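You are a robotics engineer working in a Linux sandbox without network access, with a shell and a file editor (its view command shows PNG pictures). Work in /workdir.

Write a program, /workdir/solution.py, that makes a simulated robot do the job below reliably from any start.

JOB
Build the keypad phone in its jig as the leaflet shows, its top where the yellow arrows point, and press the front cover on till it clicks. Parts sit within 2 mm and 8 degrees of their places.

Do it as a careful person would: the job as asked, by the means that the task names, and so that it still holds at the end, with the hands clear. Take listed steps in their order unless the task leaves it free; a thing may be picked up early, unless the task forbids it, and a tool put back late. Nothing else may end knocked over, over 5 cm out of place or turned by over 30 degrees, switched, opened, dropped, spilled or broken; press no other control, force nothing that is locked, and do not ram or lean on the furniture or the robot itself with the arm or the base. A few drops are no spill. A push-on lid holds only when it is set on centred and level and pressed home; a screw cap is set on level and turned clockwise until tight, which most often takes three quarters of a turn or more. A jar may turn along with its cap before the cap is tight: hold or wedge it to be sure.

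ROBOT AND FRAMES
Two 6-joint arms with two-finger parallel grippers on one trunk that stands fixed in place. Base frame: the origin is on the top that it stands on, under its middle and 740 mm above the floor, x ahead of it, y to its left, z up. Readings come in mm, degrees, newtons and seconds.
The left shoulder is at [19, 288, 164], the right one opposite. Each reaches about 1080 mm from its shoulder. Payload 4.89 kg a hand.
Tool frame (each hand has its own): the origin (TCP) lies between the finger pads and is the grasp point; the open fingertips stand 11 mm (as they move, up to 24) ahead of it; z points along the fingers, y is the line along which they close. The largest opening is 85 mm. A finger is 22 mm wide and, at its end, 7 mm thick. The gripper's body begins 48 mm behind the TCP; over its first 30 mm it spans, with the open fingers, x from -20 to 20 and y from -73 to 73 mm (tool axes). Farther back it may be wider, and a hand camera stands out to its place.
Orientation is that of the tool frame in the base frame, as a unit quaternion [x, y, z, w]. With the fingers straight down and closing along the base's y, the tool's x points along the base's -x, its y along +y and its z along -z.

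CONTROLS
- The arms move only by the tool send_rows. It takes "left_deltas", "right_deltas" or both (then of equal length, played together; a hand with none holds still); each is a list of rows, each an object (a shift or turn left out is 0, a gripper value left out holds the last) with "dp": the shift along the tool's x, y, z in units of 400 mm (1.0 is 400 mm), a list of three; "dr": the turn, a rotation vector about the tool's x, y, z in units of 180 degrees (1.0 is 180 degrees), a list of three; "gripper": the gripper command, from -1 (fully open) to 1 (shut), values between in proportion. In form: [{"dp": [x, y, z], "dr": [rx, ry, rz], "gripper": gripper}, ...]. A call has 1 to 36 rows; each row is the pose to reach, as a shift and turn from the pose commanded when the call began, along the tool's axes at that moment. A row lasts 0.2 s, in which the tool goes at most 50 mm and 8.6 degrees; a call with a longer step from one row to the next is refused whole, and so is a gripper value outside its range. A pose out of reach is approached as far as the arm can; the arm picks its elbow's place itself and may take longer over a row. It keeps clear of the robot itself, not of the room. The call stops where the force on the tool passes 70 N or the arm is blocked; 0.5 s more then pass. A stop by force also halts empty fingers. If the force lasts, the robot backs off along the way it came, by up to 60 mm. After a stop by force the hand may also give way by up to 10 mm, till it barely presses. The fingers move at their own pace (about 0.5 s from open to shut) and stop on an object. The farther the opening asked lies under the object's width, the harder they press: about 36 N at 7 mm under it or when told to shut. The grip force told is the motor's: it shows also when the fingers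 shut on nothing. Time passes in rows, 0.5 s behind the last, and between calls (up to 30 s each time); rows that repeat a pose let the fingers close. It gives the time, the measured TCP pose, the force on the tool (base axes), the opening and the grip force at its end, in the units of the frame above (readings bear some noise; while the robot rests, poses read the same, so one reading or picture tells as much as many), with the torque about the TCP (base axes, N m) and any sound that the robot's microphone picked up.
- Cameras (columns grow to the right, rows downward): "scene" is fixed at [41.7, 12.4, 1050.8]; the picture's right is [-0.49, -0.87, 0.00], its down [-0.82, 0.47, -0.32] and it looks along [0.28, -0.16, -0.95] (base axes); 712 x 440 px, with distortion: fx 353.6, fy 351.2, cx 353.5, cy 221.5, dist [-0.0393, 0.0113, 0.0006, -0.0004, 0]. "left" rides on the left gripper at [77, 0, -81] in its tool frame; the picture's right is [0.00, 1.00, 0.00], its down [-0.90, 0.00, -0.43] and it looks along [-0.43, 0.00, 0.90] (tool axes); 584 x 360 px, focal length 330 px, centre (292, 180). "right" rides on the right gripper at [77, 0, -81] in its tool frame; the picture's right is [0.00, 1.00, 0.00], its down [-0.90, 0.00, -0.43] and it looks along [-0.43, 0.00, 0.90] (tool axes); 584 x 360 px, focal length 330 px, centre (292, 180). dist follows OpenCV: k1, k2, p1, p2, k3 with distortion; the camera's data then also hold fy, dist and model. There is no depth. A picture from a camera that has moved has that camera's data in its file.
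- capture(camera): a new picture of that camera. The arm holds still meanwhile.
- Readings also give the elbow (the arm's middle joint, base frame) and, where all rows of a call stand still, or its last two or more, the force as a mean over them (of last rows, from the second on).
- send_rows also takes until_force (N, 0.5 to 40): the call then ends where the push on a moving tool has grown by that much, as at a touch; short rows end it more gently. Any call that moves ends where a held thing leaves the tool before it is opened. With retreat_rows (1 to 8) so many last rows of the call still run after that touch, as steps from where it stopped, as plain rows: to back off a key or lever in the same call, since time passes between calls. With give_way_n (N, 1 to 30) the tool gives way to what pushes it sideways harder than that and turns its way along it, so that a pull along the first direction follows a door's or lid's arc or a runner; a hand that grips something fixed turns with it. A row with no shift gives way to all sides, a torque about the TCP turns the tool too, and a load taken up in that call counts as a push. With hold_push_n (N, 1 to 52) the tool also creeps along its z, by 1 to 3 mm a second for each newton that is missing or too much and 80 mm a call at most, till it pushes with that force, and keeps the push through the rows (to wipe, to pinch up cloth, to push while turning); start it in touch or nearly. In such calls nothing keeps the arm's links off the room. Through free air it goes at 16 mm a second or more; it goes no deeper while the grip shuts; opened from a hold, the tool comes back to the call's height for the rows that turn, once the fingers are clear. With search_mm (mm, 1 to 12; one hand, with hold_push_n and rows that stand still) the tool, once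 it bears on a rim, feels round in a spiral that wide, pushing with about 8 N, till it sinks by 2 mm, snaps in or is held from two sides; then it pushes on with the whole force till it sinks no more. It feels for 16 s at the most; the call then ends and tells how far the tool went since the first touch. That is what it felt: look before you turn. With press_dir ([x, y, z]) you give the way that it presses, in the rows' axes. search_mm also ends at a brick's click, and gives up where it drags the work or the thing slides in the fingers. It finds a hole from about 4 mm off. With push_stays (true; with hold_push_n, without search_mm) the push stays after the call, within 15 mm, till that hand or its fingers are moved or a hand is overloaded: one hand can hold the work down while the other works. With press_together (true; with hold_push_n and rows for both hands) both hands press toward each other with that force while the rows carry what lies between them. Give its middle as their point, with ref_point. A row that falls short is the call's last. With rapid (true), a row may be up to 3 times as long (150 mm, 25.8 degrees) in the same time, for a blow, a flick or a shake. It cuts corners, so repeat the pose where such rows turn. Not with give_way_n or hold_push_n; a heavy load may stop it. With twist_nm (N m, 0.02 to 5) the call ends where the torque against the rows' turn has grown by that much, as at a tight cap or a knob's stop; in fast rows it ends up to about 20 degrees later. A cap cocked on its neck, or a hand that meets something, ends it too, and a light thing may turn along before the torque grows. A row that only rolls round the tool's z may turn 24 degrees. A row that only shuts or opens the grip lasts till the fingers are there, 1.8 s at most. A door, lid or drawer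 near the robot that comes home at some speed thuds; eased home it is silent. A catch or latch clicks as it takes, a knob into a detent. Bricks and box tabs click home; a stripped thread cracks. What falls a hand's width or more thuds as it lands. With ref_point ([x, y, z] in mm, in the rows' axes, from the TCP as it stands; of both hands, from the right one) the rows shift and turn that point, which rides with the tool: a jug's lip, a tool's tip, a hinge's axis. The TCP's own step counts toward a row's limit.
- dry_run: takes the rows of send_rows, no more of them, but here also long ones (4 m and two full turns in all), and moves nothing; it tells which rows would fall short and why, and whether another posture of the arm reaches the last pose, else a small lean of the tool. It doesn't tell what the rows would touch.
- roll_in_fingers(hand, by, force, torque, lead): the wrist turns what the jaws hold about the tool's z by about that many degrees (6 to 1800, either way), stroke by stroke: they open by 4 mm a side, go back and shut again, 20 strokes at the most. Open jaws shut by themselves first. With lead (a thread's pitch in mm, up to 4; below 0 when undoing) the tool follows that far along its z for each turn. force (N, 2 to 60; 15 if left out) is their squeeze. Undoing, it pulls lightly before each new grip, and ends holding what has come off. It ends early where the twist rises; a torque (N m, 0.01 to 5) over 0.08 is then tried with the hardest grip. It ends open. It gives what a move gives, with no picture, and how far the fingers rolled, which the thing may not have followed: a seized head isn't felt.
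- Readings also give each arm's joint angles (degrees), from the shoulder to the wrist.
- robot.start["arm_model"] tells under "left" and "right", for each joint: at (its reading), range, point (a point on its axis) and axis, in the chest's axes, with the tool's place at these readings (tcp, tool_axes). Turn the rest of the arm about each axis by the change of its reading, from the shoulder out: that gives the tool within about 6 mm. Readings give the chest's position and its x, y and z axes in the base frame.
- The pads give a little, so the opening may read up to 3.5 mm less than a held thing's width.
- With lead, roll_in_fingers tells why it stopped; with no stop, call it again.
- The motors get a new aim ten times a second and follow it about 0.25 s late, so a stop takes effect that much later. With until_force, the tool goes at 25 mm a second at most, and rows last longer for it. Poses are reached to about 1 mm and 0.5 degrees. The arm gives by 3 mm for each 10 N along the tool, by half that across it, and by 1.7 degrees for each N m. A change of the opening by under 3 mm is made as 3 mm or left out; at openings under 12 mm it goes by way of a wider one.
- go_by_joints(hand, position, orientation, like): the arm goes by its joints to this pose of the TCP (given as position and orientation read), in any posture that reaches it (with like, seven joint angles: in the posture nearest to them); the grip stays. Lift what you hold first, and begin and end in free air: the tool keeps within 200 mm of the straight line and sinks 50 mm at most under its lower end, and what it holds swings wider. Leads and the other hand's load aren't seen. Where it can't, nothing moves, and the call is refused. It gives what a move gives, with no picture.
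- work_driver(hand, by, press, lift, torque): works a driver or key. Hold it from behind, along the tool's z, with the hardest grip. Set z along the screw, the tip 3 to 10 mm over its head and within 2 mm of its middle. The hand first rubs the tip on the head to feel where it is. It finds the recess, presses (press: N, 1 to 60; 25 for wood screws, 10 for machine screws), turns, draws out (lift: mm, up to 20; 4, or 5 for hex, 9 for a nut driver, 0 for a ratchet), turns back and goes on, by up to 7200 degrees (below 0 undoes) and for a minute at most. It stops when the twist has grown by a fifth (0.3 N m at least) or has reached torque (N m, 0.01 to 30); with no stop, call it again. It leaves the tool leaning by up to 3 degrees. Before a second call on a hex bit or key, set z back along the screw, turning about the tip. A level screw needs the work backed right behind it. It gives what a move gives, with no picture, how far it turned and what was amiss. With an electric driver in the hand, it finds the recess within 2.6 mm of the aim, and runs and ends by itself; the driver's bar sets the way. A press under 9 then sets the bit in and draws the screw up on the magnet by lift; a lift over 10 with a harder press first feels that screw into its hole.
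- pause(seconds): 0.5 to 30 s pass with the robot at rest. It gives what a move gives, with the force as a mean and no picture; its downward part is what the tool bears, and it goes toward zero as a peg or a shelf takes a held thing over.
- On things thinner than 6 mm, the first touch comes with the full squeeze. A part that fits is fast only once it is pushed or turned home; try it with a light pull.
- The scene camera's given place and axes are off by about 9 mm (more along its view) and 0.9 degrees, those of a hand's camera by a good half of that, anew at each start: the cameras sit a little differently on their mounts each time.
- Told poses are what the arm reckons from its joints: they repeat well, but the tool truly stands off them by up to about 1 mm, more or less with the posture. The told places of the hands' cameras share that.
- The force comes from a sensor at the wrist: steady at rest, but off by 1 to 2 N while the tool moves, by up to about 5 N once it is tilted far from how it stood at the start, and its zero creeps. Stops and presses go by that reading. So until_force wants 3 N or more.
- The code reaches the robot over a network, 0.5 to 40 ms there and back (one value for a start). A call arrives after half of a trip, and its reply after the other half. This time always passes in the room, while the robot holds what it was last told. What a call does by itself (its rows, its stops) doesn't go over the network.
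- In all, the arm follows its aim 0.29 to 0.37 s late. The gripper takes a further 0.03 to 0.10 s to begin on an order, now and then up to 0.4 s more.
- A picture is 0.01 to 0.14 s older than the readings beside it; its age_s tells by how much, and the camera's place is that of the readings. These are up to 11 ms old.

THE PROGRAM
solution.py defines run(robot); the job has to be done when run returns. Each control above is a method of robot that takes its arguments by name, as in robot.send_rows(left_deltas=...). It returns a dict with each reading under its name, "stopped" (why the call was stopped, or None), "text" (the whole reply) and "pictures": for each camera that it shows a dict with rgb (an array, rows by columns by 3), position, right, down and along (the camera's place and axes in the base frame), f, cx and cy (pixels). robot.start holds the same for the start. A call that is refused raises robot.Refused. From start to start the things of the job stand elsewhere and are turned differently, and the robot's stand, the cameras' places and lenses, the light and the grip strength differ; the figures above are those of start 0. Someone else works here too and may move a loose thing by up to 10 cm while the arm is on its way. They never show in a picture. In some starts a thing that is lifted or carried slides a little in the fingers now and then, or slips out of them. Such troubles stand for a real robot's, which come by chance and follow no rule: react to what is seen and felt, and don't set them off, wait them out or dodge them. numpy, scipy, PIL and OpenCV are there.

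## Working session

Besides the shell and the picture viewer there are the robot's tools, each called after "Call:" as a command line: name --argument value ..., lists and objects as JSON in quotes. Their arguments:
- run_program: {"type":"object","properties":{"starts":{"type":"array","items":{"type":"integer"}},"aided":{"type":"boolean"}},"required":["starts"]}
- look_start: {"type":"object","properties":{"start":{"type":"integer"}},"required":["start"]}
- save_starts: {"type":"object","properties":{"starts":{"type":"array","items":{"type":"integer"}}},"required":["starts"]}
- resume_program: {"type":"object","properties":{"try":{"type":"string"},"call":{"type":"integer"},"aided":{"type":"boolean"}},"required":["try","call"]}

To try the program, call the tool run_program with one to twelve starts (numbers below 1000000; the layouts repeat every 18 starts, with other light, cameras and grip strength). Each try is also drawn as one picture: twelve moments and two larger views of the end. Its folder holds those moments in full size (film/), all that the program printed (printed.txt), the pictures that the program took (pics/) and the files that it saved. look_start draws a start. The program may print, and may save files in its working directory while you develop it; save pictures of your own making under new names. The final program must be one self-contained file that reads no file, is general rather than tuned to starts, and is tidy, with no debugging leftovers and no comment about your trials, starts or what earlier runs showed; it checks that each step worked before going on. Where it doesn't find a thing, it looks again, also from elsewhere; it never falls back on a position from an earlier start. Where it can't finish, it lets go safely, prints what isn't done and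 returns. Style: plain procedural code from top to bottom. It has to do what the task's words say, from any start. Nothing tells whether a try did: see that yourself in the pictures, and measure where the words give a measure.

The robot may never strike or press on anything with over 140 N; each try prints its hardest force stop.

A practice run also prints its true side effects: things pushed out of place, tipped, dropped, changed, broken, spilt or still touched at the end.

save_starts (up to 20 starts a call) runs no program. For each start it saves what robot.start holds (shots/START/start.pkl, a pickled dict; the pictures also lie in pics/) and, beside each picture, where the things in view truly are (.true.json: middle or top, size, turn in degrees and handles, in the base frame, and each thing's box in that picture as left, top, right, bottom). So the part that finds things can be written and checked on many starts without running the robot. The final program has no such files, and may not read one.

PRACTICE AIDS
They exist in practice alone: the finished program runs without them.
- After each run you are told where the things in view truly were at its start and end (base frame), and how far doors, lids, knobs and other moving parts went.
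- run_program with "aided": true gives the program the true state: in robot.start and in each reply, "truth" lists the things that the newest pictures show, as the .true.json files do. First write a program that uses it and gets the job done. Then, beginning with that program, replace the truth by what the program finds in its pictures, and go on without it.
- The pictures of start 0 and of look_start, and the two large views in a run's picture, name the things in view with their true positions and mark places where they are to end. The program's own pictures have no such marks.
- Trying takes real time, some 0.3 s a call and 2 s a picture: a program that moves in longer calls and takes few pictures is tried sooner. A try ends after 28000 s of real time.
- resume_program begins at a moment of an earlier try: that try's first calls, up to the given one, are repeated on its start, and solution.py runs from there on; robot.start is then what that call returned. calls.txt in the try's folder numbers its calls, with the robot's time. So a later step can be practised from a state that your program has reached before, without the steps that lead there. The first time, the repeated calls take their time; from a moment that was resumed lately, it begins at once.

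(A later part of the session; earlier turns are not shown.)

```bash
cd /workdir; cat src/a_head.py src/d_move.py src/e_setup.py
```

```text
"""Builds the keypad phone in its jig and presses the front cover on.

Lengths are in mm, angles in degrees, poses are 4 x 4 matrices. A part's own frame has
its origin in the middle of its foot, x toward the phone's top, y to the left and z up.
"""
from itertools import product

import cv2
import numpy as np
from scipy.optimize import least_squares
from scipy.spatial.transform import Rotation


# ---------------------------------------------------------------- poses

def frame(x=0.0, y=0.0, z=0.0, yaw=0.0):
    return nudge(np.eye(4), [x, y, z, 0, 0, yaw])


def nudge(pose, step):
    """The pose after a shift and a turn (rotation vector) along its own axes."""
    change = np.eye(4)
    change[:3, :3] = Rotation.from_rotvec(step[3:], degrees=True).as_matrix()
    change[:3, 3] = step[:3]
    return pose @ change


def step_between(a, b):
    """The step that nudges pose a into pose b."""
    change = np.linalg.inv(a) @ b
    return np.r_[change[:3, 3], Rotation.from_matrix(change[:3, :3]).as_rotvec(degrees=True)]


def shifted(pose, x=0.0, y=0.0, z=0.0):
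    """The pose moved along the base's axes."""
    return frame(x, y, z) @ pose


def transform(pose, points):
    return np.asarray(points, float) @ pose[:3, :3].T + pose[:3, 3]


def yaw_of(pose):
    return np.degrees(np.arctan2(pose[1, 0], pose[0, 0]))


def tilt_of(pose):
    return np.degrees(np.arccos(min(abs(pose[2, 2]), 1.0)))


def wrap(angle, period=360.0):
    return (angle + period / 2) % period - period / 2


# ---------------------------------------------------------------- moving

SIDE = {"left": 1, "right": -1}
readings, sounds = {}, []


class Trouble(Exception):
    """A step of the job could not be done."""


def hand_pose(hand):
    pose = frame(*readings[hand + "_position"])
    pose[:3, :3] = Rotation.from_quat(readings[hand + "_orientation"]).as_matrix()
    return pose @ UPRIGHT_TOOL


def holds(hand, width):
    return readings[hand + "_opening"] > width - 2.5 and readings[hand + "_grasp_force"] > 5


def arm_base(hand):
    return np.array(readings["arm_model"][hand]["point"][0][:2]) + np.array(readings["chest position"][:2])


def wrist_angle(hand, pose):
    """The arm's heading at this pose, and the hand's yaw measured from it."""
    out = pose[:2, 3] - arm_base(hand)
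    heading = np.degrees(np.arctan2(out[1], out[0]) + SIDE[hand] * np.arcsin(133 / max(np.linalg.norm(out), 150)))
    return heading, wrap(yaw_of(pose) - heading)


def line(hand, start, goal, pace=45.0):
    """Poses one row apart from start to goal, turning the way round that the wrist allows."""
    turn = sum(wrist_angle(hand, goal)) - sum(wrist_angle(hand, start))
    rest = step_between(frame(yaw=turn) @ start, goal) * [0, 0, 0, 1, 1, 1]
    shift = goal[:3, 3] - start[:3, 3]
    count = int(max(np.linalg.norm(shift) / pace, (abs(turn) + np.linalg.norm(rest)) / 8)) + 1
    poses = []
    for t in np.arange(1, count + 1) / count:
        poses.append(nudge(frame(yaw=turn * t) @ start, rest * t))
        poses[-1][:3, 3] = start[:3, 3] + shift * t
    return poses


def rows_for(hand, poses, opening=None):
    start = hand_pose(hand)
    steps = np.array([step_between(start, pose) for pose in poses]) * [-1, 1, -1, -1, 1, -1]
    for before, step in zip(steps, steps[1:]):
        if np.linalg.norm(step[3:] - before[3:]) > 180:
            step[3:] *= 1 - 360 / np.linalg.norm(step[3:])
    grip = {} if opening is None else {"gripper": float(np.clip(1 - opening / 42.5, -1, 1))}
    return [{"dp": (step[:3] / 400).tolist(), "dr": (step[3:] / 180).tolist(), **grip} for step in steps]


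def send(robot, hand, poses, opening, **options):
    reply = robot.send_rows(**{hand + "_deltas": rows_for(hand, poses, opening)}, **options)
    sounds.append(str(reply.get("heard")))
    readings.update(reply)


def move(robot, hand, *goals, pace=45.0, opening=None, hold=0, **options):
    """Moves through the goals in straight lines. Returns False if the move was stopped."""
    poses = [hand_pose(hand)]
    for goal in goals:
        poses += line(hand, poses[-1], goal, pace)
    poses, empty = poses[1:] + [poses[-1]] * hold, not holds(hand, 6)
    while poses:
        turns = np.cumsum(np.abs(wrap(np.diff([yaw_of(pose) for pose in [hand_pose(hand)] + poses]))))
        count = min(int((turns < 170).sum()), 36)
        send(robot, hand, poses[:count], opening, **options)
        # Empty fingers that draw away from what they have touched are stopped as if they had lost it.
        if empty and "left the tool" in str(readings["stopped"]):
            done = np.argmin([np.linalg.norm(step_between(hand_pose(hand), pose)) for pose in poses[:count]])
            poses = line(hand, hand_pose(hand), poses[done], pace) + poses[done + 1:]
            empty = False
            continue
        poses = poses[count:]
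        if readings["stopped"] or (poses and np.linalg.norm(poses[0][:3, 3] - hand_pose(hand)[:3, 3]) > 49):
            return False
    return True


def reachable(robot, hand, *goals):
    """Whether the arm can go through the goals without meeting its limits or the robot itself."""
    poses = [hand_pose(hand)]
    for goal in goals:
        poses += line(hand, poses[-1], goal)[::-6][::-1]
    return not any("short" in key for key in robot.dry_run(**{hand + "_deltas": rows_for(hand, poses[1:])}))


def raised(hand, swing=0.0):
    """The arm's pose high over its base, swung toward the other arm by so many degrees."""
    return frame(*arm_base(hand), 680, -SIDE[hand] * swing) @ frame(305, -SIDE[hand] * 133)


def at_height(pose, z):
    return shifted(pose, z=z - pose[2, 3])


def take_view(robot, hand):
    picture = robot.capture(camera=hand)["pictures"][hand]
    return make_view(hand, picture, readings[hand + "_position"], readings[hand + "_opening"])


# ---------------------------------------------------------------- getting ready

jig_poses = {}
working = {"hand": None, "kit_yaw": 0.0, "misses": 0}


def use_hand(robot, hand):
    """Brings this hand over the work and swings the other arm out of its way, high over the table."""
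    other = "left" if hand == "right" else "right"
    if working["hand"] == hand:
        return
    arc = np.arange(0, 76, 15)
    if working["hand"] is None:
        done = all(move(robot, arm, at_height(hand_pose(arm), 430), raised(arm)) for arm in SIDE)
    else:
        done = (move(robot, other, at_height(hand_pose(other), 130), over_middle(other), raised(other))
                and move(robot, hand, *[raised(hand, swing) for swing in arc[::-1]]))
    if not (done and move(robot, other, *[raised(other, swing) for swing in arc])
            and move(robot, hand, over_middle(hand), opening=85)):
        raise Trouble("the arms could not change places")
    working["hand"] = hand


def over_middle(hand):
    return frame(300, SIDE[hand] * 60, 330)


def near_leaflet(pose, opening):
    """Whether the hand or wrist at this pose reaches into the space behind the jig, where the leaflet leans."""
    tip, body = (opening / 2 + 7, -tip_length(opening)), (50 + 0.27 * opening, 48)
    outline = (11, *tip), (-11, *tip), (20, *body), (-20, *body), (-100, 25, 70), (60, 60, 330), (-60, 60, 330)
    corners = transform(pose, [(x, side * y, z) for side in (-1, 1) for x, y, z in outline])
    return any(x - 0.45 * z > 110 and abs(y) < 380 for jig in jig_poses.values() for x, y, z in corners - jig[:3, 3])


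def go_over(robot, hand, goal, opening, margin=8):
    """Brings the hand over the goal, if the goal is in reach with this margin to spare. Where space is tight, it
    turns nearer the table's middle. It doesn't work far out on its own side, where its elbow would swing back."""
    if abs(wrist_angle(hand, goal)[1]) > 172 or SIDE[hand] * (goal - jig_poses.get(hand, goal))[1, 3] > 200:
        return False
    start, above = (at_height(pose, max(pose[2, 3], 68)) for pose in (hand_pose(hand), goal))
    around = [shifted(goal, x, y, z) for z in (0, 20) for x in (-margin, margin) for y in (-margin, margin)]
    inward = -100 * np.sign(goal[1, 3])
    for way in ([start, above], [start, shifted(start, 40, inward), shifted(above, 40, inward), above]):
        if reachable(robot, hand, *way, goal, *around):
            return move(robot, hand, *way, opening=opening, hold=2)
    return False


def look_from(robot, hand, pose):
    """A view from this pose, or None if the arm can't get there."""
    return take_view(robot, hand) if not near_leaflet(pose, 85) and go_over(robot, hand, pose, 85) else None


def find_jig(robot, hand):
    for x, y in ((200, -60), (320, -60), (330, 40), (250, -220)):
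        view = look_from(robot, hand, frame(x, y, 240))
        for score, pose in sightings(view, JIG, 0) if view else []:
            if score > 0.45:
                return frame(*pose[:2, 3], 0, yaw_of(pose))
    raise Trouble("the jig was not found")


def calibrate(robot, hand, jig):
    """Finds how the camera sits on the hand, and the jig's pose, from views of the jig and a touch on its block."""
    views, edges = [], []
    for turn in (0, 90, 180):
        for ahead, aside, z in ((20, -25, 140), (35, 20, 75), (-35, -15, 75)):
            view = look_from(robot, hand, jig @ frame(yaw=-SIDE[hand] * turn) @ frame(ahead, aside, z))
            hits = sightings(view, JIG, 0, jig[:3, 3], 35, yaw_of(jig) + np.arange(-3, 4, 1.5), 1) if view else []
            if hits:
                views.append(view)
                edges.append(find_edges(view, JIG, hits[0][1], 1.5))
    if len(views) < 5:
        raise Trouble("the jig could not be seen from enough sides")

    def apply(x):
        mounts[hand] = shifted(nudge(TOLD_MOUNT, [0, 0, 0, *x[2:5]]), x[0], x[1])
        return nudge(jig, x[5:] * [1, 1, 1, 0.1, 0.1, 1])

    x = np.zeros(11)
    for reach in (2.5, 1.5, 1.5):
        x = least_squares(lambda x: np.r_[edge_misfit(views, edges, apply(x)), 0.03 * x], x, loss="soft_l1", f_scale=0.3).x
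        edges = [find_edges(view, JIG, apply(x), reach) for view in views]
    jig = apply(x)
    if np.median([quality(view, JIG, jig) for view in views]) < 0.4:
        raise Trouble("the views of the jig do not agree")

    opening = 30
    expected = frame(*jig[:2, 3], jig[2, 3] + BLOCK_TOP + tip_length(opening), yaw_of(jig))
    move(robot, hand, at_height(expected, 80), shifted(expected, z=14), opening=opening, hold=1)
    if move(robot, hand, shifted(expected, z=-14), pace=1.0, until_force=4):
        raise Trouble("the jig's block was not felt")
    error = hand_pose(hand)[2, 3] - expected[2, 3]
    mounts[hand] = shifted(mounts[hand], z=error)
    jig_poses[hand] = frame(*jig[:2, 3], jig[2, 3] + error, yaw_of(jig))
    move(robot, hand, at_height(expected, 80))


def survey(robot, hand, side):
    """Overlapping views of the table on one side (1: left, -1: right) of the jig."""
    jig = jig_poses[hand]
    spots = ((25, 130), (-105, 130), (-95, 230), (30, 230), (30, 330), (-70, 320))
    views = [look_from(robot, hand, frame(jig[0, 3] + x, jig[1, 3] + side * y, 105, side * 90)) for x, y in spots]
    return [view for view in views if view]
```

```bash
cd /workdir; cat src/g_handle.py
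```

```text
# ---------------------------------------------------------------- handling parts

STEEP = 65  # At this lean the gripper's body still clears the parts on their pedestals.


def width_of(name, grip):
    return MODELS[name]["size"][0 if grip[0] % 180 else 1]


def is_direct(name, grip):
    """Whether the part can be seated with this grip."""
    return grip[1] == 0 and (grip[0] - PARTS[name]["grip_yaw"]) % 180 == 0


def fingers_at(place, grip, opening):
    """The hand's pose with its fingertips at this place; of a leaning hand, the pads' lower corners."""
    yaw, lean = grip
    return nudge(frame(*place, yaw), [0, 0, 0, 0, lean, 0]) @ frame(-11 * np.sign(lean), 0, tip_length(opening))


def gripping(name, grip):
    """The hand's pose in the part's frame for a grip, which is a yaw and a lean."""
    part = PARTS[name]
    at, depth = part["grip_at"], part["depth"]
    if not is_direct(name, grip):
        at, depth = (0, 0), max(min(part["height"] - 0.5, 4.5), depth)
    return fingers_at((*at, part["height"] - depth), grip, width_of(name, grip) - 1)


def reach_for(robot, hand, name, pose, variation):
    """Brings the hand over the part for the most upright grip that the arm can reach, and returns that grip.
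    Each variation favours another yaw."""
    turns = sorted(range(0, 360, 30 if PARTS[name]["alike"] == 1 else 90), key=lambda turn: (turn - 75 * variation) % 180)
    grips = [(PARTS[name]["grip_yaw"] + turn, lean) for lean in (0, 15, -15, 30, 45, -30) for turn in turns]
    grips = [grip for grip in grips if width_of(name, grip) < 70]
    grips.sort(key=lambda grip: near_leaflet(pose @ gripping(name, grip), width_of(name, grip) + 9))
    for margin, grip in product((8, 3, 0), grips):
        if go_over(robot, hand, pose @ gripping(name, grip), feeling(name, grip)[1], margin):
            return grip
    raise Trouble(f"the {name} is out of reach")


def untilted(hand, goal):
    """The goal, but with the slight tilt that the hand has now: correcting that would shift the fingers."""
    pose = frame(yaw=wrap(yaw_of(goal) - yaw_of(hand_pose(hand)))) @ hand_pose(hand)
    pose[:3, 3] = goal[:3, 3]
    return pose


def off_side(hand, goal, amount, height):
    """A pose over the goal and a little to one side, round the arm's base."""
    out = goal[:2, 3] - arm_base(hand)
    aside = np.array([-out[1], out[0]]) / np.linalg.norm(out) * amount
    return shifted(goal, *aside, height) @ frame(yaw=-0.5 * amount)


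def over(hand, goal):
    return hand_pose(hand)[2, 3] - goal[2, 3]


def lower(robot, hand, goal, clear):
    """Lines the hand up at the height clear over the goal, always from off_side so that the joints' play
    stays taken up, then comes straight down till it is there or touches something."""
    miss = np.zeros(2)
    for allowed in np.arange(0.28, 0.5, 0.02):
        aim = shifted(goal, *0.5 * miss)  # Each miss is partly chance, so only half of it is made up for.
        way = off_side(hand, aim, 1.5, clear + 4), shifted(aim, z=clear)
        if not move(robot, hand, *[untilted(hand, pose) for pose in way], hold=2, until_force=5):
            return
        miss = (hand_pose(hand) - goal)[:2, 3]
        if np.linalg.norm(miss) < allowed:
            break
    for _ in range(3):
        down = shifted(hand_pose(hand), z=-max(over(hand, goal), 0.6))
        if not move(robot, hand, down, pace=3, hold=2, until_force=5) or over(hand, goal) < 0.35:
            return


def set_jaws(robot, hand, opening):
    send(robot, hand, [hand_pose(hand)] * 3, opening)
    return readings[hand + "_opening"]


def rise(robot, hand, z, **options):
    return move(robot, hand, at_height(hand_pose(hand), max(z, hand_pose(hand)[2, 3])), **options)


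def let_go(robot, hand):
    """Opens the jaws just enough, so as to touch nothing beside the part, and lifts the hand."""
    set_jaws(robot, hand, readings[hand + "_opening"] + 3.3)
    rise(robot, hand, hand_pose(hand)[2, 3] + 12, pace=5)


def grasp(robot, hand, width):
    """Shuts the jaws in two steps, so as not to kick a light part away. Lets go unless they meet this width."""
    set_jaws(robot, hand, width + 1.5)
    caught = abs(set_jaws(robot, hand, width - 5) - width) < 2 and not readings["stopped"]
    if not caught:
        let_go(robot, hand)
    return caught


def feeling(name, grip):
    """The hand's pose in the part's frame, and its opening, with both fingertips on the part's top."""
    opening = width_of(name, grip) - 12 if width_of(name, grip) > 20 else 0
    at = PARTS[name]["feel_at"] if is_direct(name, grip) else (0, 0)
    return fingers_at((*at, PARTS[name]["height"]), grip, opening), opening


def feel_top(robot, hand, name, pose, grip):
    """Sets the fingertips on the part. Returns how much higher it lies than the pose says, or None if none is met."""
    tips, opening = feeling(name, grip)
    goal = pose @ tips
    if np.abs(step_between(hand_pose(hand), goal) * [1, 1, 0, 1, 1, 1]).max() > 12:
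        go_over(robot, hand, shifted(goal, z=12), opening, 0)
    if (move(robot, hand, shifted(goal, z=10), opening=opening, hold=3, until_force=8)
            and move(robot, hand, untilted(hand, shifted(goal, z=4)), pace=3, hold=1, until_force=5)):
        if move(robot, hand, at_height(hand_pose(hand), goal[2, 3] - 4.5), pace=0.8, until_force=4):
            return None
    return over(hand, goal)


def straddle(robot, hand, name, pose, grip):
    """Sets the open fingers down on both sides of the part, and returns how far along it, or None. Where they land
    on a neighbour, they try again nearer together and farther along. After a miss they go as deep as they can."""
    width = width_of(name, grip)
    leeway, alongs = (2.3, (0, 20, -20, 45, -45)) if is_large(name) else (1.7, (0, 7, -7))
    for along in alongs:
        goal = pose @ gripping(name, grip) @ frame(along)
        if along == 0 or go_over(robot, hand, goal, width + 5, 0):
            lower(robot, hand, goal, 5)
            if working["misses"] and over(hand, goal) < 6:
                set_jaws(robot, hand, width + 1.5)
                move(robot, hand, at_height(hand_pose(hand), goal[2, 3] - 3), pace=1.5, until_force=4)
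            if over(hand, goal) < leeway:
                return along
    return None


def pick(robot, hand, name, pose, grip):
    """Takes hold of the part. Returns its pose in the hand's frame, or None if it wasn't caught."""
    model, width = MODELS[name], width_of(name, grip)
    higher = feel_top(robot, hand, name, pose, grip)
    if higher is None:
        return None
    pose = shifted(pose, z=higher if higher < 2.5 else 0)
    rise(robot, hand, hand_pose(hand)[2, 3] + 6)
    move(robot, hand, off_side(hand, pose @ gripping(name, grip), 2.4, 14), opening=width + 9, hold=3, until_force=10)
    view = take_view(robot, hand)
    seen = refine([view], model, pose, FLAT, (6, 4, 2.5, 1.5))
    pose = turned_like(name, seen, yaw_of(pose))
    along = straddle(robot, hand, name, pose, grip) if quality(view, model, seen) > 0.15 else None
    if along is None or not grasp(robot, hand, width):
        return None
    # The pads square and centre the part; only its place along them is as it was seen.
    aim = gripping(name, grip) @ frame(along)
    return np.linalg.inv(nudge(aim, step_between(pose @ aim, hand_pose(hand)) * [1, 0, 1, 0, 1, 0]))


def drag(robot, hand, name, pose, turn):
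    """Draws the part a little way, with the shut fingertips on its top or in a recess: uphill, but for this turn."""
    recess = next((other["seat"] for other in PARTS.values() if other["rests_on"] == name), np.eye(4))
    goal = fingers_at(transform(pose, [*recess[:2, 3], PARTS[name]["height"]]), (yaw_of(hand_pose(hand)), 0), 0)
    way = transform(frame(yaw=np.degrees(np.arctan2(-pose[1, 2], -pose[0, 2])) + turn), [3, 0, 0])
    if go_over(robot, hand, goal, 0, 0) and move(robot, hand, shifted(goal, z=8), until_force=5):
        move(robot, hand, shifted(goal, z=-5), pace=1, until_force=4)
        for _ in range(11 if is_large(name) else 4):
            move(robot, hand, shifted(hand_pose(hand), *way), pace=1, hold_push_n=3)
            if np.linalg.norm(readings[hand + "_force"][:2]) > 7:
                break


def take(robot, hand, name, pose):
    """Returns a grip and the part's pose in the hand, which is None after a miss. The grip changes with each
    miss, and after every second one the part is drawn away from whatever hinders the fingers."""
    misses = working["misses"]
    grip = reach_for(robot, hand, name, pose, misses)
    held = pick(robot, hand, name, pose, grip)
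    working["misses"] = misses + 1 if held is None else 0
    if held is None and misses % 2:
        drag(robot, hand, name, pose, 68 * (misses - 1))
    return grip, held


def has_slid(name, held, before, after):
    """Whether the held part has moved so far in the fingers, between two views, that it would miss its seat."""
    model = MODELS[name]
    face = model["face"][in_sight(before, model, before["pose"] @ held, model["face"])]
    shading, looks = np.c_[face[:, :2], np.ones(len(face))], []
    for view, slides in ((before, np.zeros(1)), (after, np.arange(-5, 5.1, 0.25))):
        places = transform(view["pose"], transform(held, face) + np.outer(slides, [1, 0, 0])[:, None])
        look = log_colour(sample(cv2.GaussianBlur(view["rgb"], (0, 0), 0.6), project(view, places)))
        look -= 0.6 * look.mean(2, keepdims=True)
        look = (look - shading @ (np.linalg.pinv(shading) @ look)).reshape(len(slides), -1)
        looks.append(look / np.linalg.norm(look, axis=1, keepdims=True))
    match = looks[1] @ looks[0][0]
    working["slide"] = slides[match.argmax()], match.max()
    return abs(slides[match.argmax()]) > 2.5 or match.max() < 0.5


def carry(robot, hand, name, held, target):
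    """Brings the held part over the target, high enough to clear the phone. Returns False if it was lost.
    A large part travels end first, so that it can't fall into a gap where the fingers couldn't get at it."""
    z = seat_of(hand, name)[2, 3] + (17 if is_large(name) else 14)
    way = [off_side(hand, at_height(target, z) @ np.linalg.inv(held), 2.4, 0)]
    if not rise(robot, hand, way[0][2, 3], pace=12):
        return False
    ends = (hand_pose(hand) @ held)[:2, 3], target[:2, 3]
    if is_large(name) and np.linalg.norm(ends[1] - ends[0]) > 25:
        end_first = [frame(*end, z, yaw_of(held) - SIDE[hand] * 90) @ np.linalg.inv(held) for end in ends]
        if reachable(robot, hand, *end_first, *way):
            way = end_first + way
    return move(robot, hand, *way, pace=25, hold=2)


def set_down(robot, hand):
    """Lowers what the hand holds till it rests on something, and lets go."""
    move(robot, hand, at_height(hand_pose(hand), 15), pace=2, until_force=5)
    let_go(robot, hand)


def put_aside(robot, hand, name, held, place):
    """Sets the part down at a free place, if the hand still has it. Returns where it should lie now."""
    if holds(hand, 6):
        yaw = yaw_of(place) + yaw_of(held) if is_large(name) else yaw_of(hand_pose(hand) @ held)
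        carry(robot, hand, name, held, frame(*place[:3, 3], yaw))
    if holds(hand, 6):
        set_down(robot, hand)
    below = hand_pose(hand) @ held
    over_jig = (np.abs(transform(np.linalg.inv(jig_poses[hand]), below[:3, 3])[:2]) < (68, 31)).all()
    return frame(*below[:2, 3], seat_of(hand, name)[2, 3] if over_jig else PEDESTAL, yaw_of(below))


def corner_grip(length, width, height):
    """The hand's pose in a box's frame to hold it near the pads' front corner, leaning back by so much
    that the box is past its balance once the hand leans forward steeply."""
    lean = max(1, np.degrees(np.arctan2(length, height)) + 12 - STEEP)
    behind = min((0.6 * height - 0.4) / np.tan(np.radians(lean)), 21 - length / 2)
    return fingers_at((-behind, 0, 0.5), (0, -lean), width - 1)


def tip_over(robot, hand, pose, size, place, quarters):
    """Turns a box by quarter turns: each time the hand lifts it, leans over and lets it drop onto its front
    face, at the place. Between the turns the open fingers stay round it, so that it can't roll away."""
    length, width, height = size
    for yaw in (70, 80, 60, 90, 50, 100, 40, 110):
        target = frame(*place, -SIDE[hand] * yaw)
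        steep = target @ fingers_at((-2, 0, 1), (0, STEEP), width - 1)
        if not near_leaflet(steep, width) and reachable(robot, hand, shifted(steep, z=15), steep):
            break
    else:
        raise Trouble("there is no room to turn a part over")
    if not go_over(robot, hand, pose @ corner_grip(*size), width + 9):
        return
    lower(robot, hand, pose @ corner_grip(*size), height + 3)
    for quarter in range(quarters):
        if quarter:
            way = [target @ fingers_at((0, 0, 2), (0, lean), width - 1) for lean in (50, 35, 20)]
            move(robot, hand, *way, target @ corner_grip(height, width, length), hold=2)
        if not (grasp(robot, hand, width) and rise(robot, hand, hand_pose(hand)[2, 3] + 18, pace=6)
                and move(robot, hand, shifted(steep, z=12), hold=2)):
            break
        move(robot, hand, steep, pace=2, hold=2, until_force=5)
        set_jaws(robot, hand, width + 3)
        set_jaws(robot, hand, width + 9)
    if holds(hand, 6):
        set_down(robot, hand)
    rise(robot, hand, 68, pace=12)


def press_home(robot, hand, name, pose, allowed):
    """Presses lightly on the part and, if it lies high beside its seat, strokes it there. Returns whether it has sunk in."""
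    seat, grip, proud = seat_of(hand, name), (PARTS[name]["grip_yaw"], 0), PARTS[name]["proud"]
    if abs(wrap(yaw_of(hand_pose(hand)) - yaw_of(seat) - grip[0])) > 135:
        grip = grip[0] + 180, 0
    pose = frame(*pose[:2, 3], seat[2, 3], yaw_of(pose))
    higher = feel_top(robot, hand, name, pose, grip)
    way = (seat - pose)[:2, 3]
    if higher is not None and allowed < higher - proud < 6 and way.any():
        beyond = shifted(seat @ feeling(name, grip)[0], *1.5 * way / np.linalg.norm(way))
        move(robot, hand, hand_pose(hand), hold=3, hold_push_n=3)
        move(robot, hand, untilted(hand, at_height(beyond, hand_pose(hand)[2, 3])), pace=0.5, hold=3, hold_push_n=3)
        rise(robot, hand, hand_pose(hand)[2, 3] + 6)
        higher = feel_top(robot, hand, name, seat, grip)
    rise(robot, hand, hand_pose(hand)[2, 3] + 6)
    return higher is not None and -1.3 < higher < proud + allowed
```

```bash
cd /workdir; cat src/h_job.py src/f_find.py
```

```text
# ---------------------------------------------------------------- the job

spares = {}


def look_at_support(robot, hand, name):
    """Measures anew where the part lies that this one goes onto; it has some play in its own seat."""
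    support = PARTS[name]["rests_on"]
    if support == "jig" or name == "front cover":
        return
    seat = seat_of(hand, name)
    view = look_from(robot, hand, at_height(seat, 80) @ frame(yaw=PARTS[name]["grip_yaw"]))
    if view:
        pose = refine([view], MODELS[support], jig_poses[hand] @ placed[support], [1, 1, 0, 0, 0, 1], (3, 2, 1.5))
        placed[support] = np.linalg.inv(jig_poses[hand]) @ pose


def note_placed(hand, name, pose):
    part, size = PARTS[name], MODELS[name]["size"]
    pose = frame(*pose[:2, 3], seat_of(hand, name)[2, 3], yaw_of(pose))
    placed[name] = np.linalg.inv(jig_poses[hand]) @ pose
    if part["rests_on"] in MODELS:
        MODELS[part["rests_on"]]["solids"].append(transform(part["seat"], [[*-size / 2 - 1, -1], [*size / 2 + 1, part["height"]]]))


def lies_near(hand, name, pose, distance, angle):
    error = step_between(seat_of(hand, name), turned_like(name, pose, yaw_of(seat_of(hand, name))))
    return np.linalg.norm(error[:2]) < distance and abs(error[5]) < angle


def put_in_seat(robot, hand, name, pose):
    """Picks the part up and brings it to its seat. If the grip doesn't suit the seat or the part slides, it goes
    to a free place instead. Returns where it should be now, and whether that is its seat."""
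    spare = spares.setdefault(name if is_large(name) else hand, pose)
    spares.setdefault(hand, spare)
    grip, held = take(robot, hand, name, pose)
    if held is None:
        return pose, False
    first_view, seat = take_view(robot, hand), seat_of(hand, name)
    upright = is_large(name) or tilt_of(pose) < 6
    x, y, deeper = (held @ gripping(name, grip))[:3, 3]
    if is_direct(name, grip) and upright and np.hypot(x, y) < 3 and deeper < 0.9:
        if carry(robot, hand, name, held, seat) and not has_slid(name, held, first_view, take_view(robot, hand)):
            lower(robot, hand, shifted(seat @ np.linalg.inv(held), z=-0.2), 5)
            if holds(hand, width_of(name, grip)):
                let_go(robot, hand)
                return seat, True
    return put_aside(robot, hand, name, held, spare), False


def turn_over(robot, name, posture, pose):
    """Takes one step toward setting a toppled part upright: to the shell's free pedestal, or there by quarter
    turns. Returns the shape and pose that it should have now."""
    hand, bench = working["hand"], spares["rear shell"]
    bench_hand = "right" if bench[1, 3] > jig_poses[hand][1, 3] else "left"
    if np.linalg.norm((pose - bench)[:2, 3]) > 12:
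        _, held = take(robot, hand, posture, pose)
        if held is not None:
            pose = put_aside(robot, hand, posture, held, bench)
            use_hand(robot, bench_hand)
        return posture, pose
    if hand != bench_hand:
        use_hand(robot, bench_hand)
        return posture, pose
    pose = turned_like(posture, pose, -SIDE[hand] * 70)
    higher = feel_top(robot, hand, posture, pose, (0, 0))
    if higher is None:
        return posture, pose
    pose, size = shifted(pose, z=higher), (*MODELS[posture]["size"], PARTS[posture]["height"])
    tip_over(robot, hand, pose, size, (*bench[:2, 3], pose[2, 3]), 2 if posture.endswith("back") else 1)
    return name, at_height(bench, pose[2, 3])


def fit_part(robot, name):
    """Finds the part and sets it into its seat; whatever goes wrong on the way, it goes on from a new look."""
    look_at_support(robot, working["hand"], name)
    hand = working["hand"]
    shape, pose = find(robot, name)
    if PARTS[shape]["alike"] == 360:
        working["kit_yaw"] = yaw_of(pose)
    strokes = 0
    allowed = 0.5  # How much higher than reckoned it may feel; this grows as trying again changes nothing.
    for _ in range(30):
        if hand != working["hand"] or strokes:
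            hand = working["hand"]
            look_at_support(robot, hand, name)
        if shape != name:
            sunk, (shape, guess) = False, turn_over(robot, name, shape, pose)
        elif lies_near(hand, name, pose, 5, 20) and strokes < 2:
            guess, sunk = seat_of(hand, name), press_home(robot, hand, name, pose, allowed)
            strokes, allowed = strokes + 1, allowed + 0.05
        else:
            guess, in_seat = put_in_seat(robot, hand, name, pose)
            sunk = in_seat and press_home(robot, hand, name, guess, allowed)
            strokes = 0
        pose = examine(robot, working["hand"], shape, guess)
        if pose is None:
            shape, pose = find(robot, name, guess)
        elif sunk and lies_near(hand, name, pose, 1.9, 9):
            note_placed(hand, name, pose)
            return
    raise Trouble(f"the {name} could not be seated")


def has_clicked():
    heard = " ".join(sounds)
    return max(heard.rfind("snap"), heard.rfind("click")) > heard.rfind("pop")


def press_cover(robot):
    """Presses on the cover's two long sides, beside the keys, ever harder till it clicks and stays down."""
    hand, name = working["hand"], "front cover"
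    sounds.clear()
    for force in (14, 20, 27, 35, 45, None):
        higher = feel_top(robot, hand, name, seat_of(hand, name), (0, 0))
        home = has_clicked() and higher is not None and higher < 0.8
        if force and higher is not None and not home:
            move(robot, hand, hand_pose(hand), hold=12, hold_push_n=force)
        rise(robot, hand, hand_pose(hand)[2, 3] + 8, pace=1)
        if home and has_clicked():
            return
    raise Trouble("the front cover did not click home")


def run(robot):
    readings.update(robot.start)
    try:
        jig = None
        for hand in SIDE:
            use_hand(robot, hand)
            calibrate(robot, hand, find_jig(robot, hand) if jig is None else jig)
            jig = jig_poses[hand]
            surveys[hand] = survey(robot, hand, -SIDE[hand])
        for name in ORDER:
            fit_part(robot, name)
        press_cover(robot)
        print("The phone is built and its cover has clicked home.")
    except (Trouble, robot.Refused) as trouble:
        print(f"Not finished: {trouble}. Still to be fitted: {[name for name in ORDER if name not in placed]}")
    hand = working["hand"]
    if hand:
        if holds(hand, 6):
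            set_down(robot, hand)
        rise(robot, hand, 150)
# ---------------------------------------------------------------- finding parts

surveys = {"left": [], "right": []}
placed = {"jig": np.eye(4)}
PEDESTAL = 13.0


def seat_of(hand, name):
    return jig_poses[hand] @ placed[PARTS[name]["rests_on"]] @ PARTS[name]["seat"]


def turned_like(name, pose, yaw):
    """Of the poses that look the same as this one, the one nearest to the yaw."""
    return pose @ frame(yaw=yaw + wrap(yaw_of(pose) - yaw, PARTS[name]["alike"]) - yaw_of(pose))


def is_large(name):
    return MODELS[name]["size"].max() > 100


def is_taken(hand, name, pose):
    """Whether a part can't lie at this pose: on the leaflet, under the table, in the jig's block or in a fitted part."""
    x, y, z = transform(np.linalg.inv(jig_poses[hand]), pose[:3, 3])
    in_block = abs(x) < 69 and abs(y) < 32 and z < BLOCK_TOP - 1.5
    fitted = [other for other in placed if other in PARTS and other != name and not is_large(other)]
    return x > 120 or not -3 < z < 45 or in_block or any(np.linalg.norm(placed[other][:3, 3] - (x, y, z)) < 4 for other in fitted)


def best_fit(views, name, starts):
    """The pose that suits the views best, as (quality, pose). It is level unless a tilted one is clearly better."""
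    model = MODELS[name]

    def fit(start, freedom, handicap):
        pose = refine(views, model, start, freedom, (6, 4, 2.5, 1.5))
        return np.mean([quality(view, model, pose) for view in views]) - handicap, pose

    levels = [frame(*start[:3, 3], yaw_of(start)) for start in starts]
    fits = [fit(start, LEVEL, 0) for start in levels]
    if is_large(name) or max(score for score, _ in fits) < 0.6:
        tilt = 4 if is_large(name) else 12
        leans = (0, 0), (tilt, 0), (-tilt, 0), (0, tilt), (0, -tilt)
        fits += [fit(nudge(start, [0, 0, 0, *lean, 0]), FREE, 0.06) for start in starts for lean in leans]
    return max(fits, key=lambda hit: hit[0])


def best_sighting(view, name, guess):
    """The part's likeliest (quality, pose) near the guess. A large part may lean on something, so it is also
    sought on slopes."""
    grounds, best = [frame(*guess[:3, 3])], (0, guess)
    if is_large(name):
        grounds += [guess] + [nudge(frame(*guess[:3, 3], yaw_of(guess) + heading), [0, 0, 0, slope, 0, 0])
                              for slope in (13, 27) for heading in (90, 270, 0, 180, 45, 135, 225, 315)]
    for ground in grounds:
        over_ground = {**view, "pose": np.linalg.inv(ground) @ view["pose"]}
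        for score, pose in sightings(over_ground, MODELS[name], 0, np.zeros(3), 25):
            best = max(best, (score, ground @ pose), key=lambda hit: hit[0])
        if best[0] > 0.62:
            break
    return best


def examine(robot, hand, name, guess):
    """The part's pose from two close views around the guess, or None if it isn't there."""
    model, part = MODELS[name], PARTS[name]
    views, poses, misses = [], [], 0
    stands = [(turn, back, aside) for turn in (0, 180, 90, 270) for back in (0, 50) for aside in (35, -35)]
    while stands and len(views) < 2 and misses < 2:
        turn, back, aside = stands.pop(0)
        middle = frame(*guess[:2, 3], max(guess[2, 3] + part["height"] + 45, 68), yaw_of(guess) + part["grip_yaw"] + turn)
        stand = middle @ frame(-back, aside)
        if views and np.linalg.norm((stand @ mounts[hand] - camera_of(views[0]))[:2, 3]) < 45:
            continue
        view = look_from(robot, hand, stand)
        if view is None:
            continue
        score, pose = best_sighting(view, name, guess)
        if score > 0.25:
            views.append(view)
            poses.append(pose)
        else:
            misses += 1
            stands.sort(key=lambda other: other[0] == turn)
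    if len(views) < 2:
        return None

    # The two sight lines to the part meet at its true height.
    centre = np.average(model["points"], axis=0, weights=model["weights"])
    eyes = [camera_of(view)[:3, 3] for view in views]
    rays = [transform(pose, centre) - eye for pose, eye in zip(poses, eyes)]
    depths = np.linalg.lstsq(np.c_[rays[0], -rays[1]], eyes[1] - eyes[0], rcond=None)[0]
    yaws = [yaw_of(turned_like(name, pose, yaw_of(guess))) for pose in poses]
    yaws = yaws[:1] if abs(wrap(yaws[1] - yaws[0])) < 5 else yaws
    starts = [frame(*eyes[0] + depths[0] * rays[0], yaw) @ frame(*-centre) for yaw in yaws]
    score, pose = best_fit(views, name, starts + [pose for pose in poses if tilt_of(pose) > 6])
    if score < model["sure"] or is_taken(hand, name, pose):
        return None
    return turned_like(name, pose, yaw_of(guess))


def guesses(shapes, views, feet):
    """Places in the views that may be one of the shapes at one of these heights, as (shape, hand, pose), the best first."""
    hits = []
    for view, shape, foot in product(views, shapes, feet):
        for score, pose in sightings(view, MODELS[shape], foot, count=4 if MODELS[shape]["plain"] else 2):
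            if pose[0, 3] < jig_poses[view["hand"]][0, 3] + 120 and score > 0.3:
                hits.append((score, shape, view["hand"], frame(*pose[:3, 3], yaw_of(pose))))
                if score > 0.8 and not MODELS[shape]["plain"]:
                    yield hits[-1][1:]
    for hit in sorted(hits, key=lambda hit: -hit[0]):
        yield hit[1:]


def follow_up(robot, shapes, views, feet):
    """Examines the likeliest places in the views. Returns a shape and its pose as the working hand sees it, or None."""
    tried = []
    for shape, hand, guess in guesses(shapes, views, feet):
        if len(tried) < 3 and all(other != shape or np.linalg.norm(guess[:2, 3] - place) > 15 for other, place in tried):
            tried.append((shape, guess[:2, 3]))
            use_hand(robot, hand)
            pose = examine(robot, hand, shape, turned_like(shape, guess, working["kit_yaw"]))
            if pose is not None:
                return shape, pose
    return None


def identify(robot, name, views, feet):
    """Looks for the part in the views, upright or else in another posture."""
    return follow_up(robot, [name], views, feet) or follow_up(robot, POSTURES.get(name, []), views, feet)


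def look_around(robot, name, place):
    """Searches near a place, at any height."""
    hand = working["hand"]
    stands = [frame(*place[:2], 95, yaw) @ frame(0, aside) for yaw, aside in ((0, 30), (0, -30), (-SIDE[hand] * 90, 0))]
    views = [look_from(robot, hand, stand) for stand in stands]
    return identify(robot, name, [view for view in views if view], (3, PEDESTAL, 25))


def find(robot, name, last_pose=None):
    """The part's shape and pose as the working hand sees it. It is sought near its last pose, in the old
    surveys, in new ones and at last around the jig."""
    hands = sorted(SIDE, key=lambda hand: hand != working["hand"])
    found = last_pose is not None and look_around(robot, name, last_pose[:3, 3])
    found = found or follow_up(robot, [name], surveys[hands[0]] + surveys[hands[1]], [5 if name == "front cover" else PEDESTAL])
    for hand in hands:
        if not found:
            use_hand(robot, hand)
            surveys[hand] = survey(robot, hand, -SIDE[hand])
            found = identify(robot, name, surveys[hand], (3, PEDESTAL))
    for ahead in (0, -110, 70):
        found = found or look_around(robot, name, jig_poses[working["hand"]][:3, 3] + (ahead, 0, 0))
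    if not found:
        raise Trouble(f"the {name} was not found")
    return found
```

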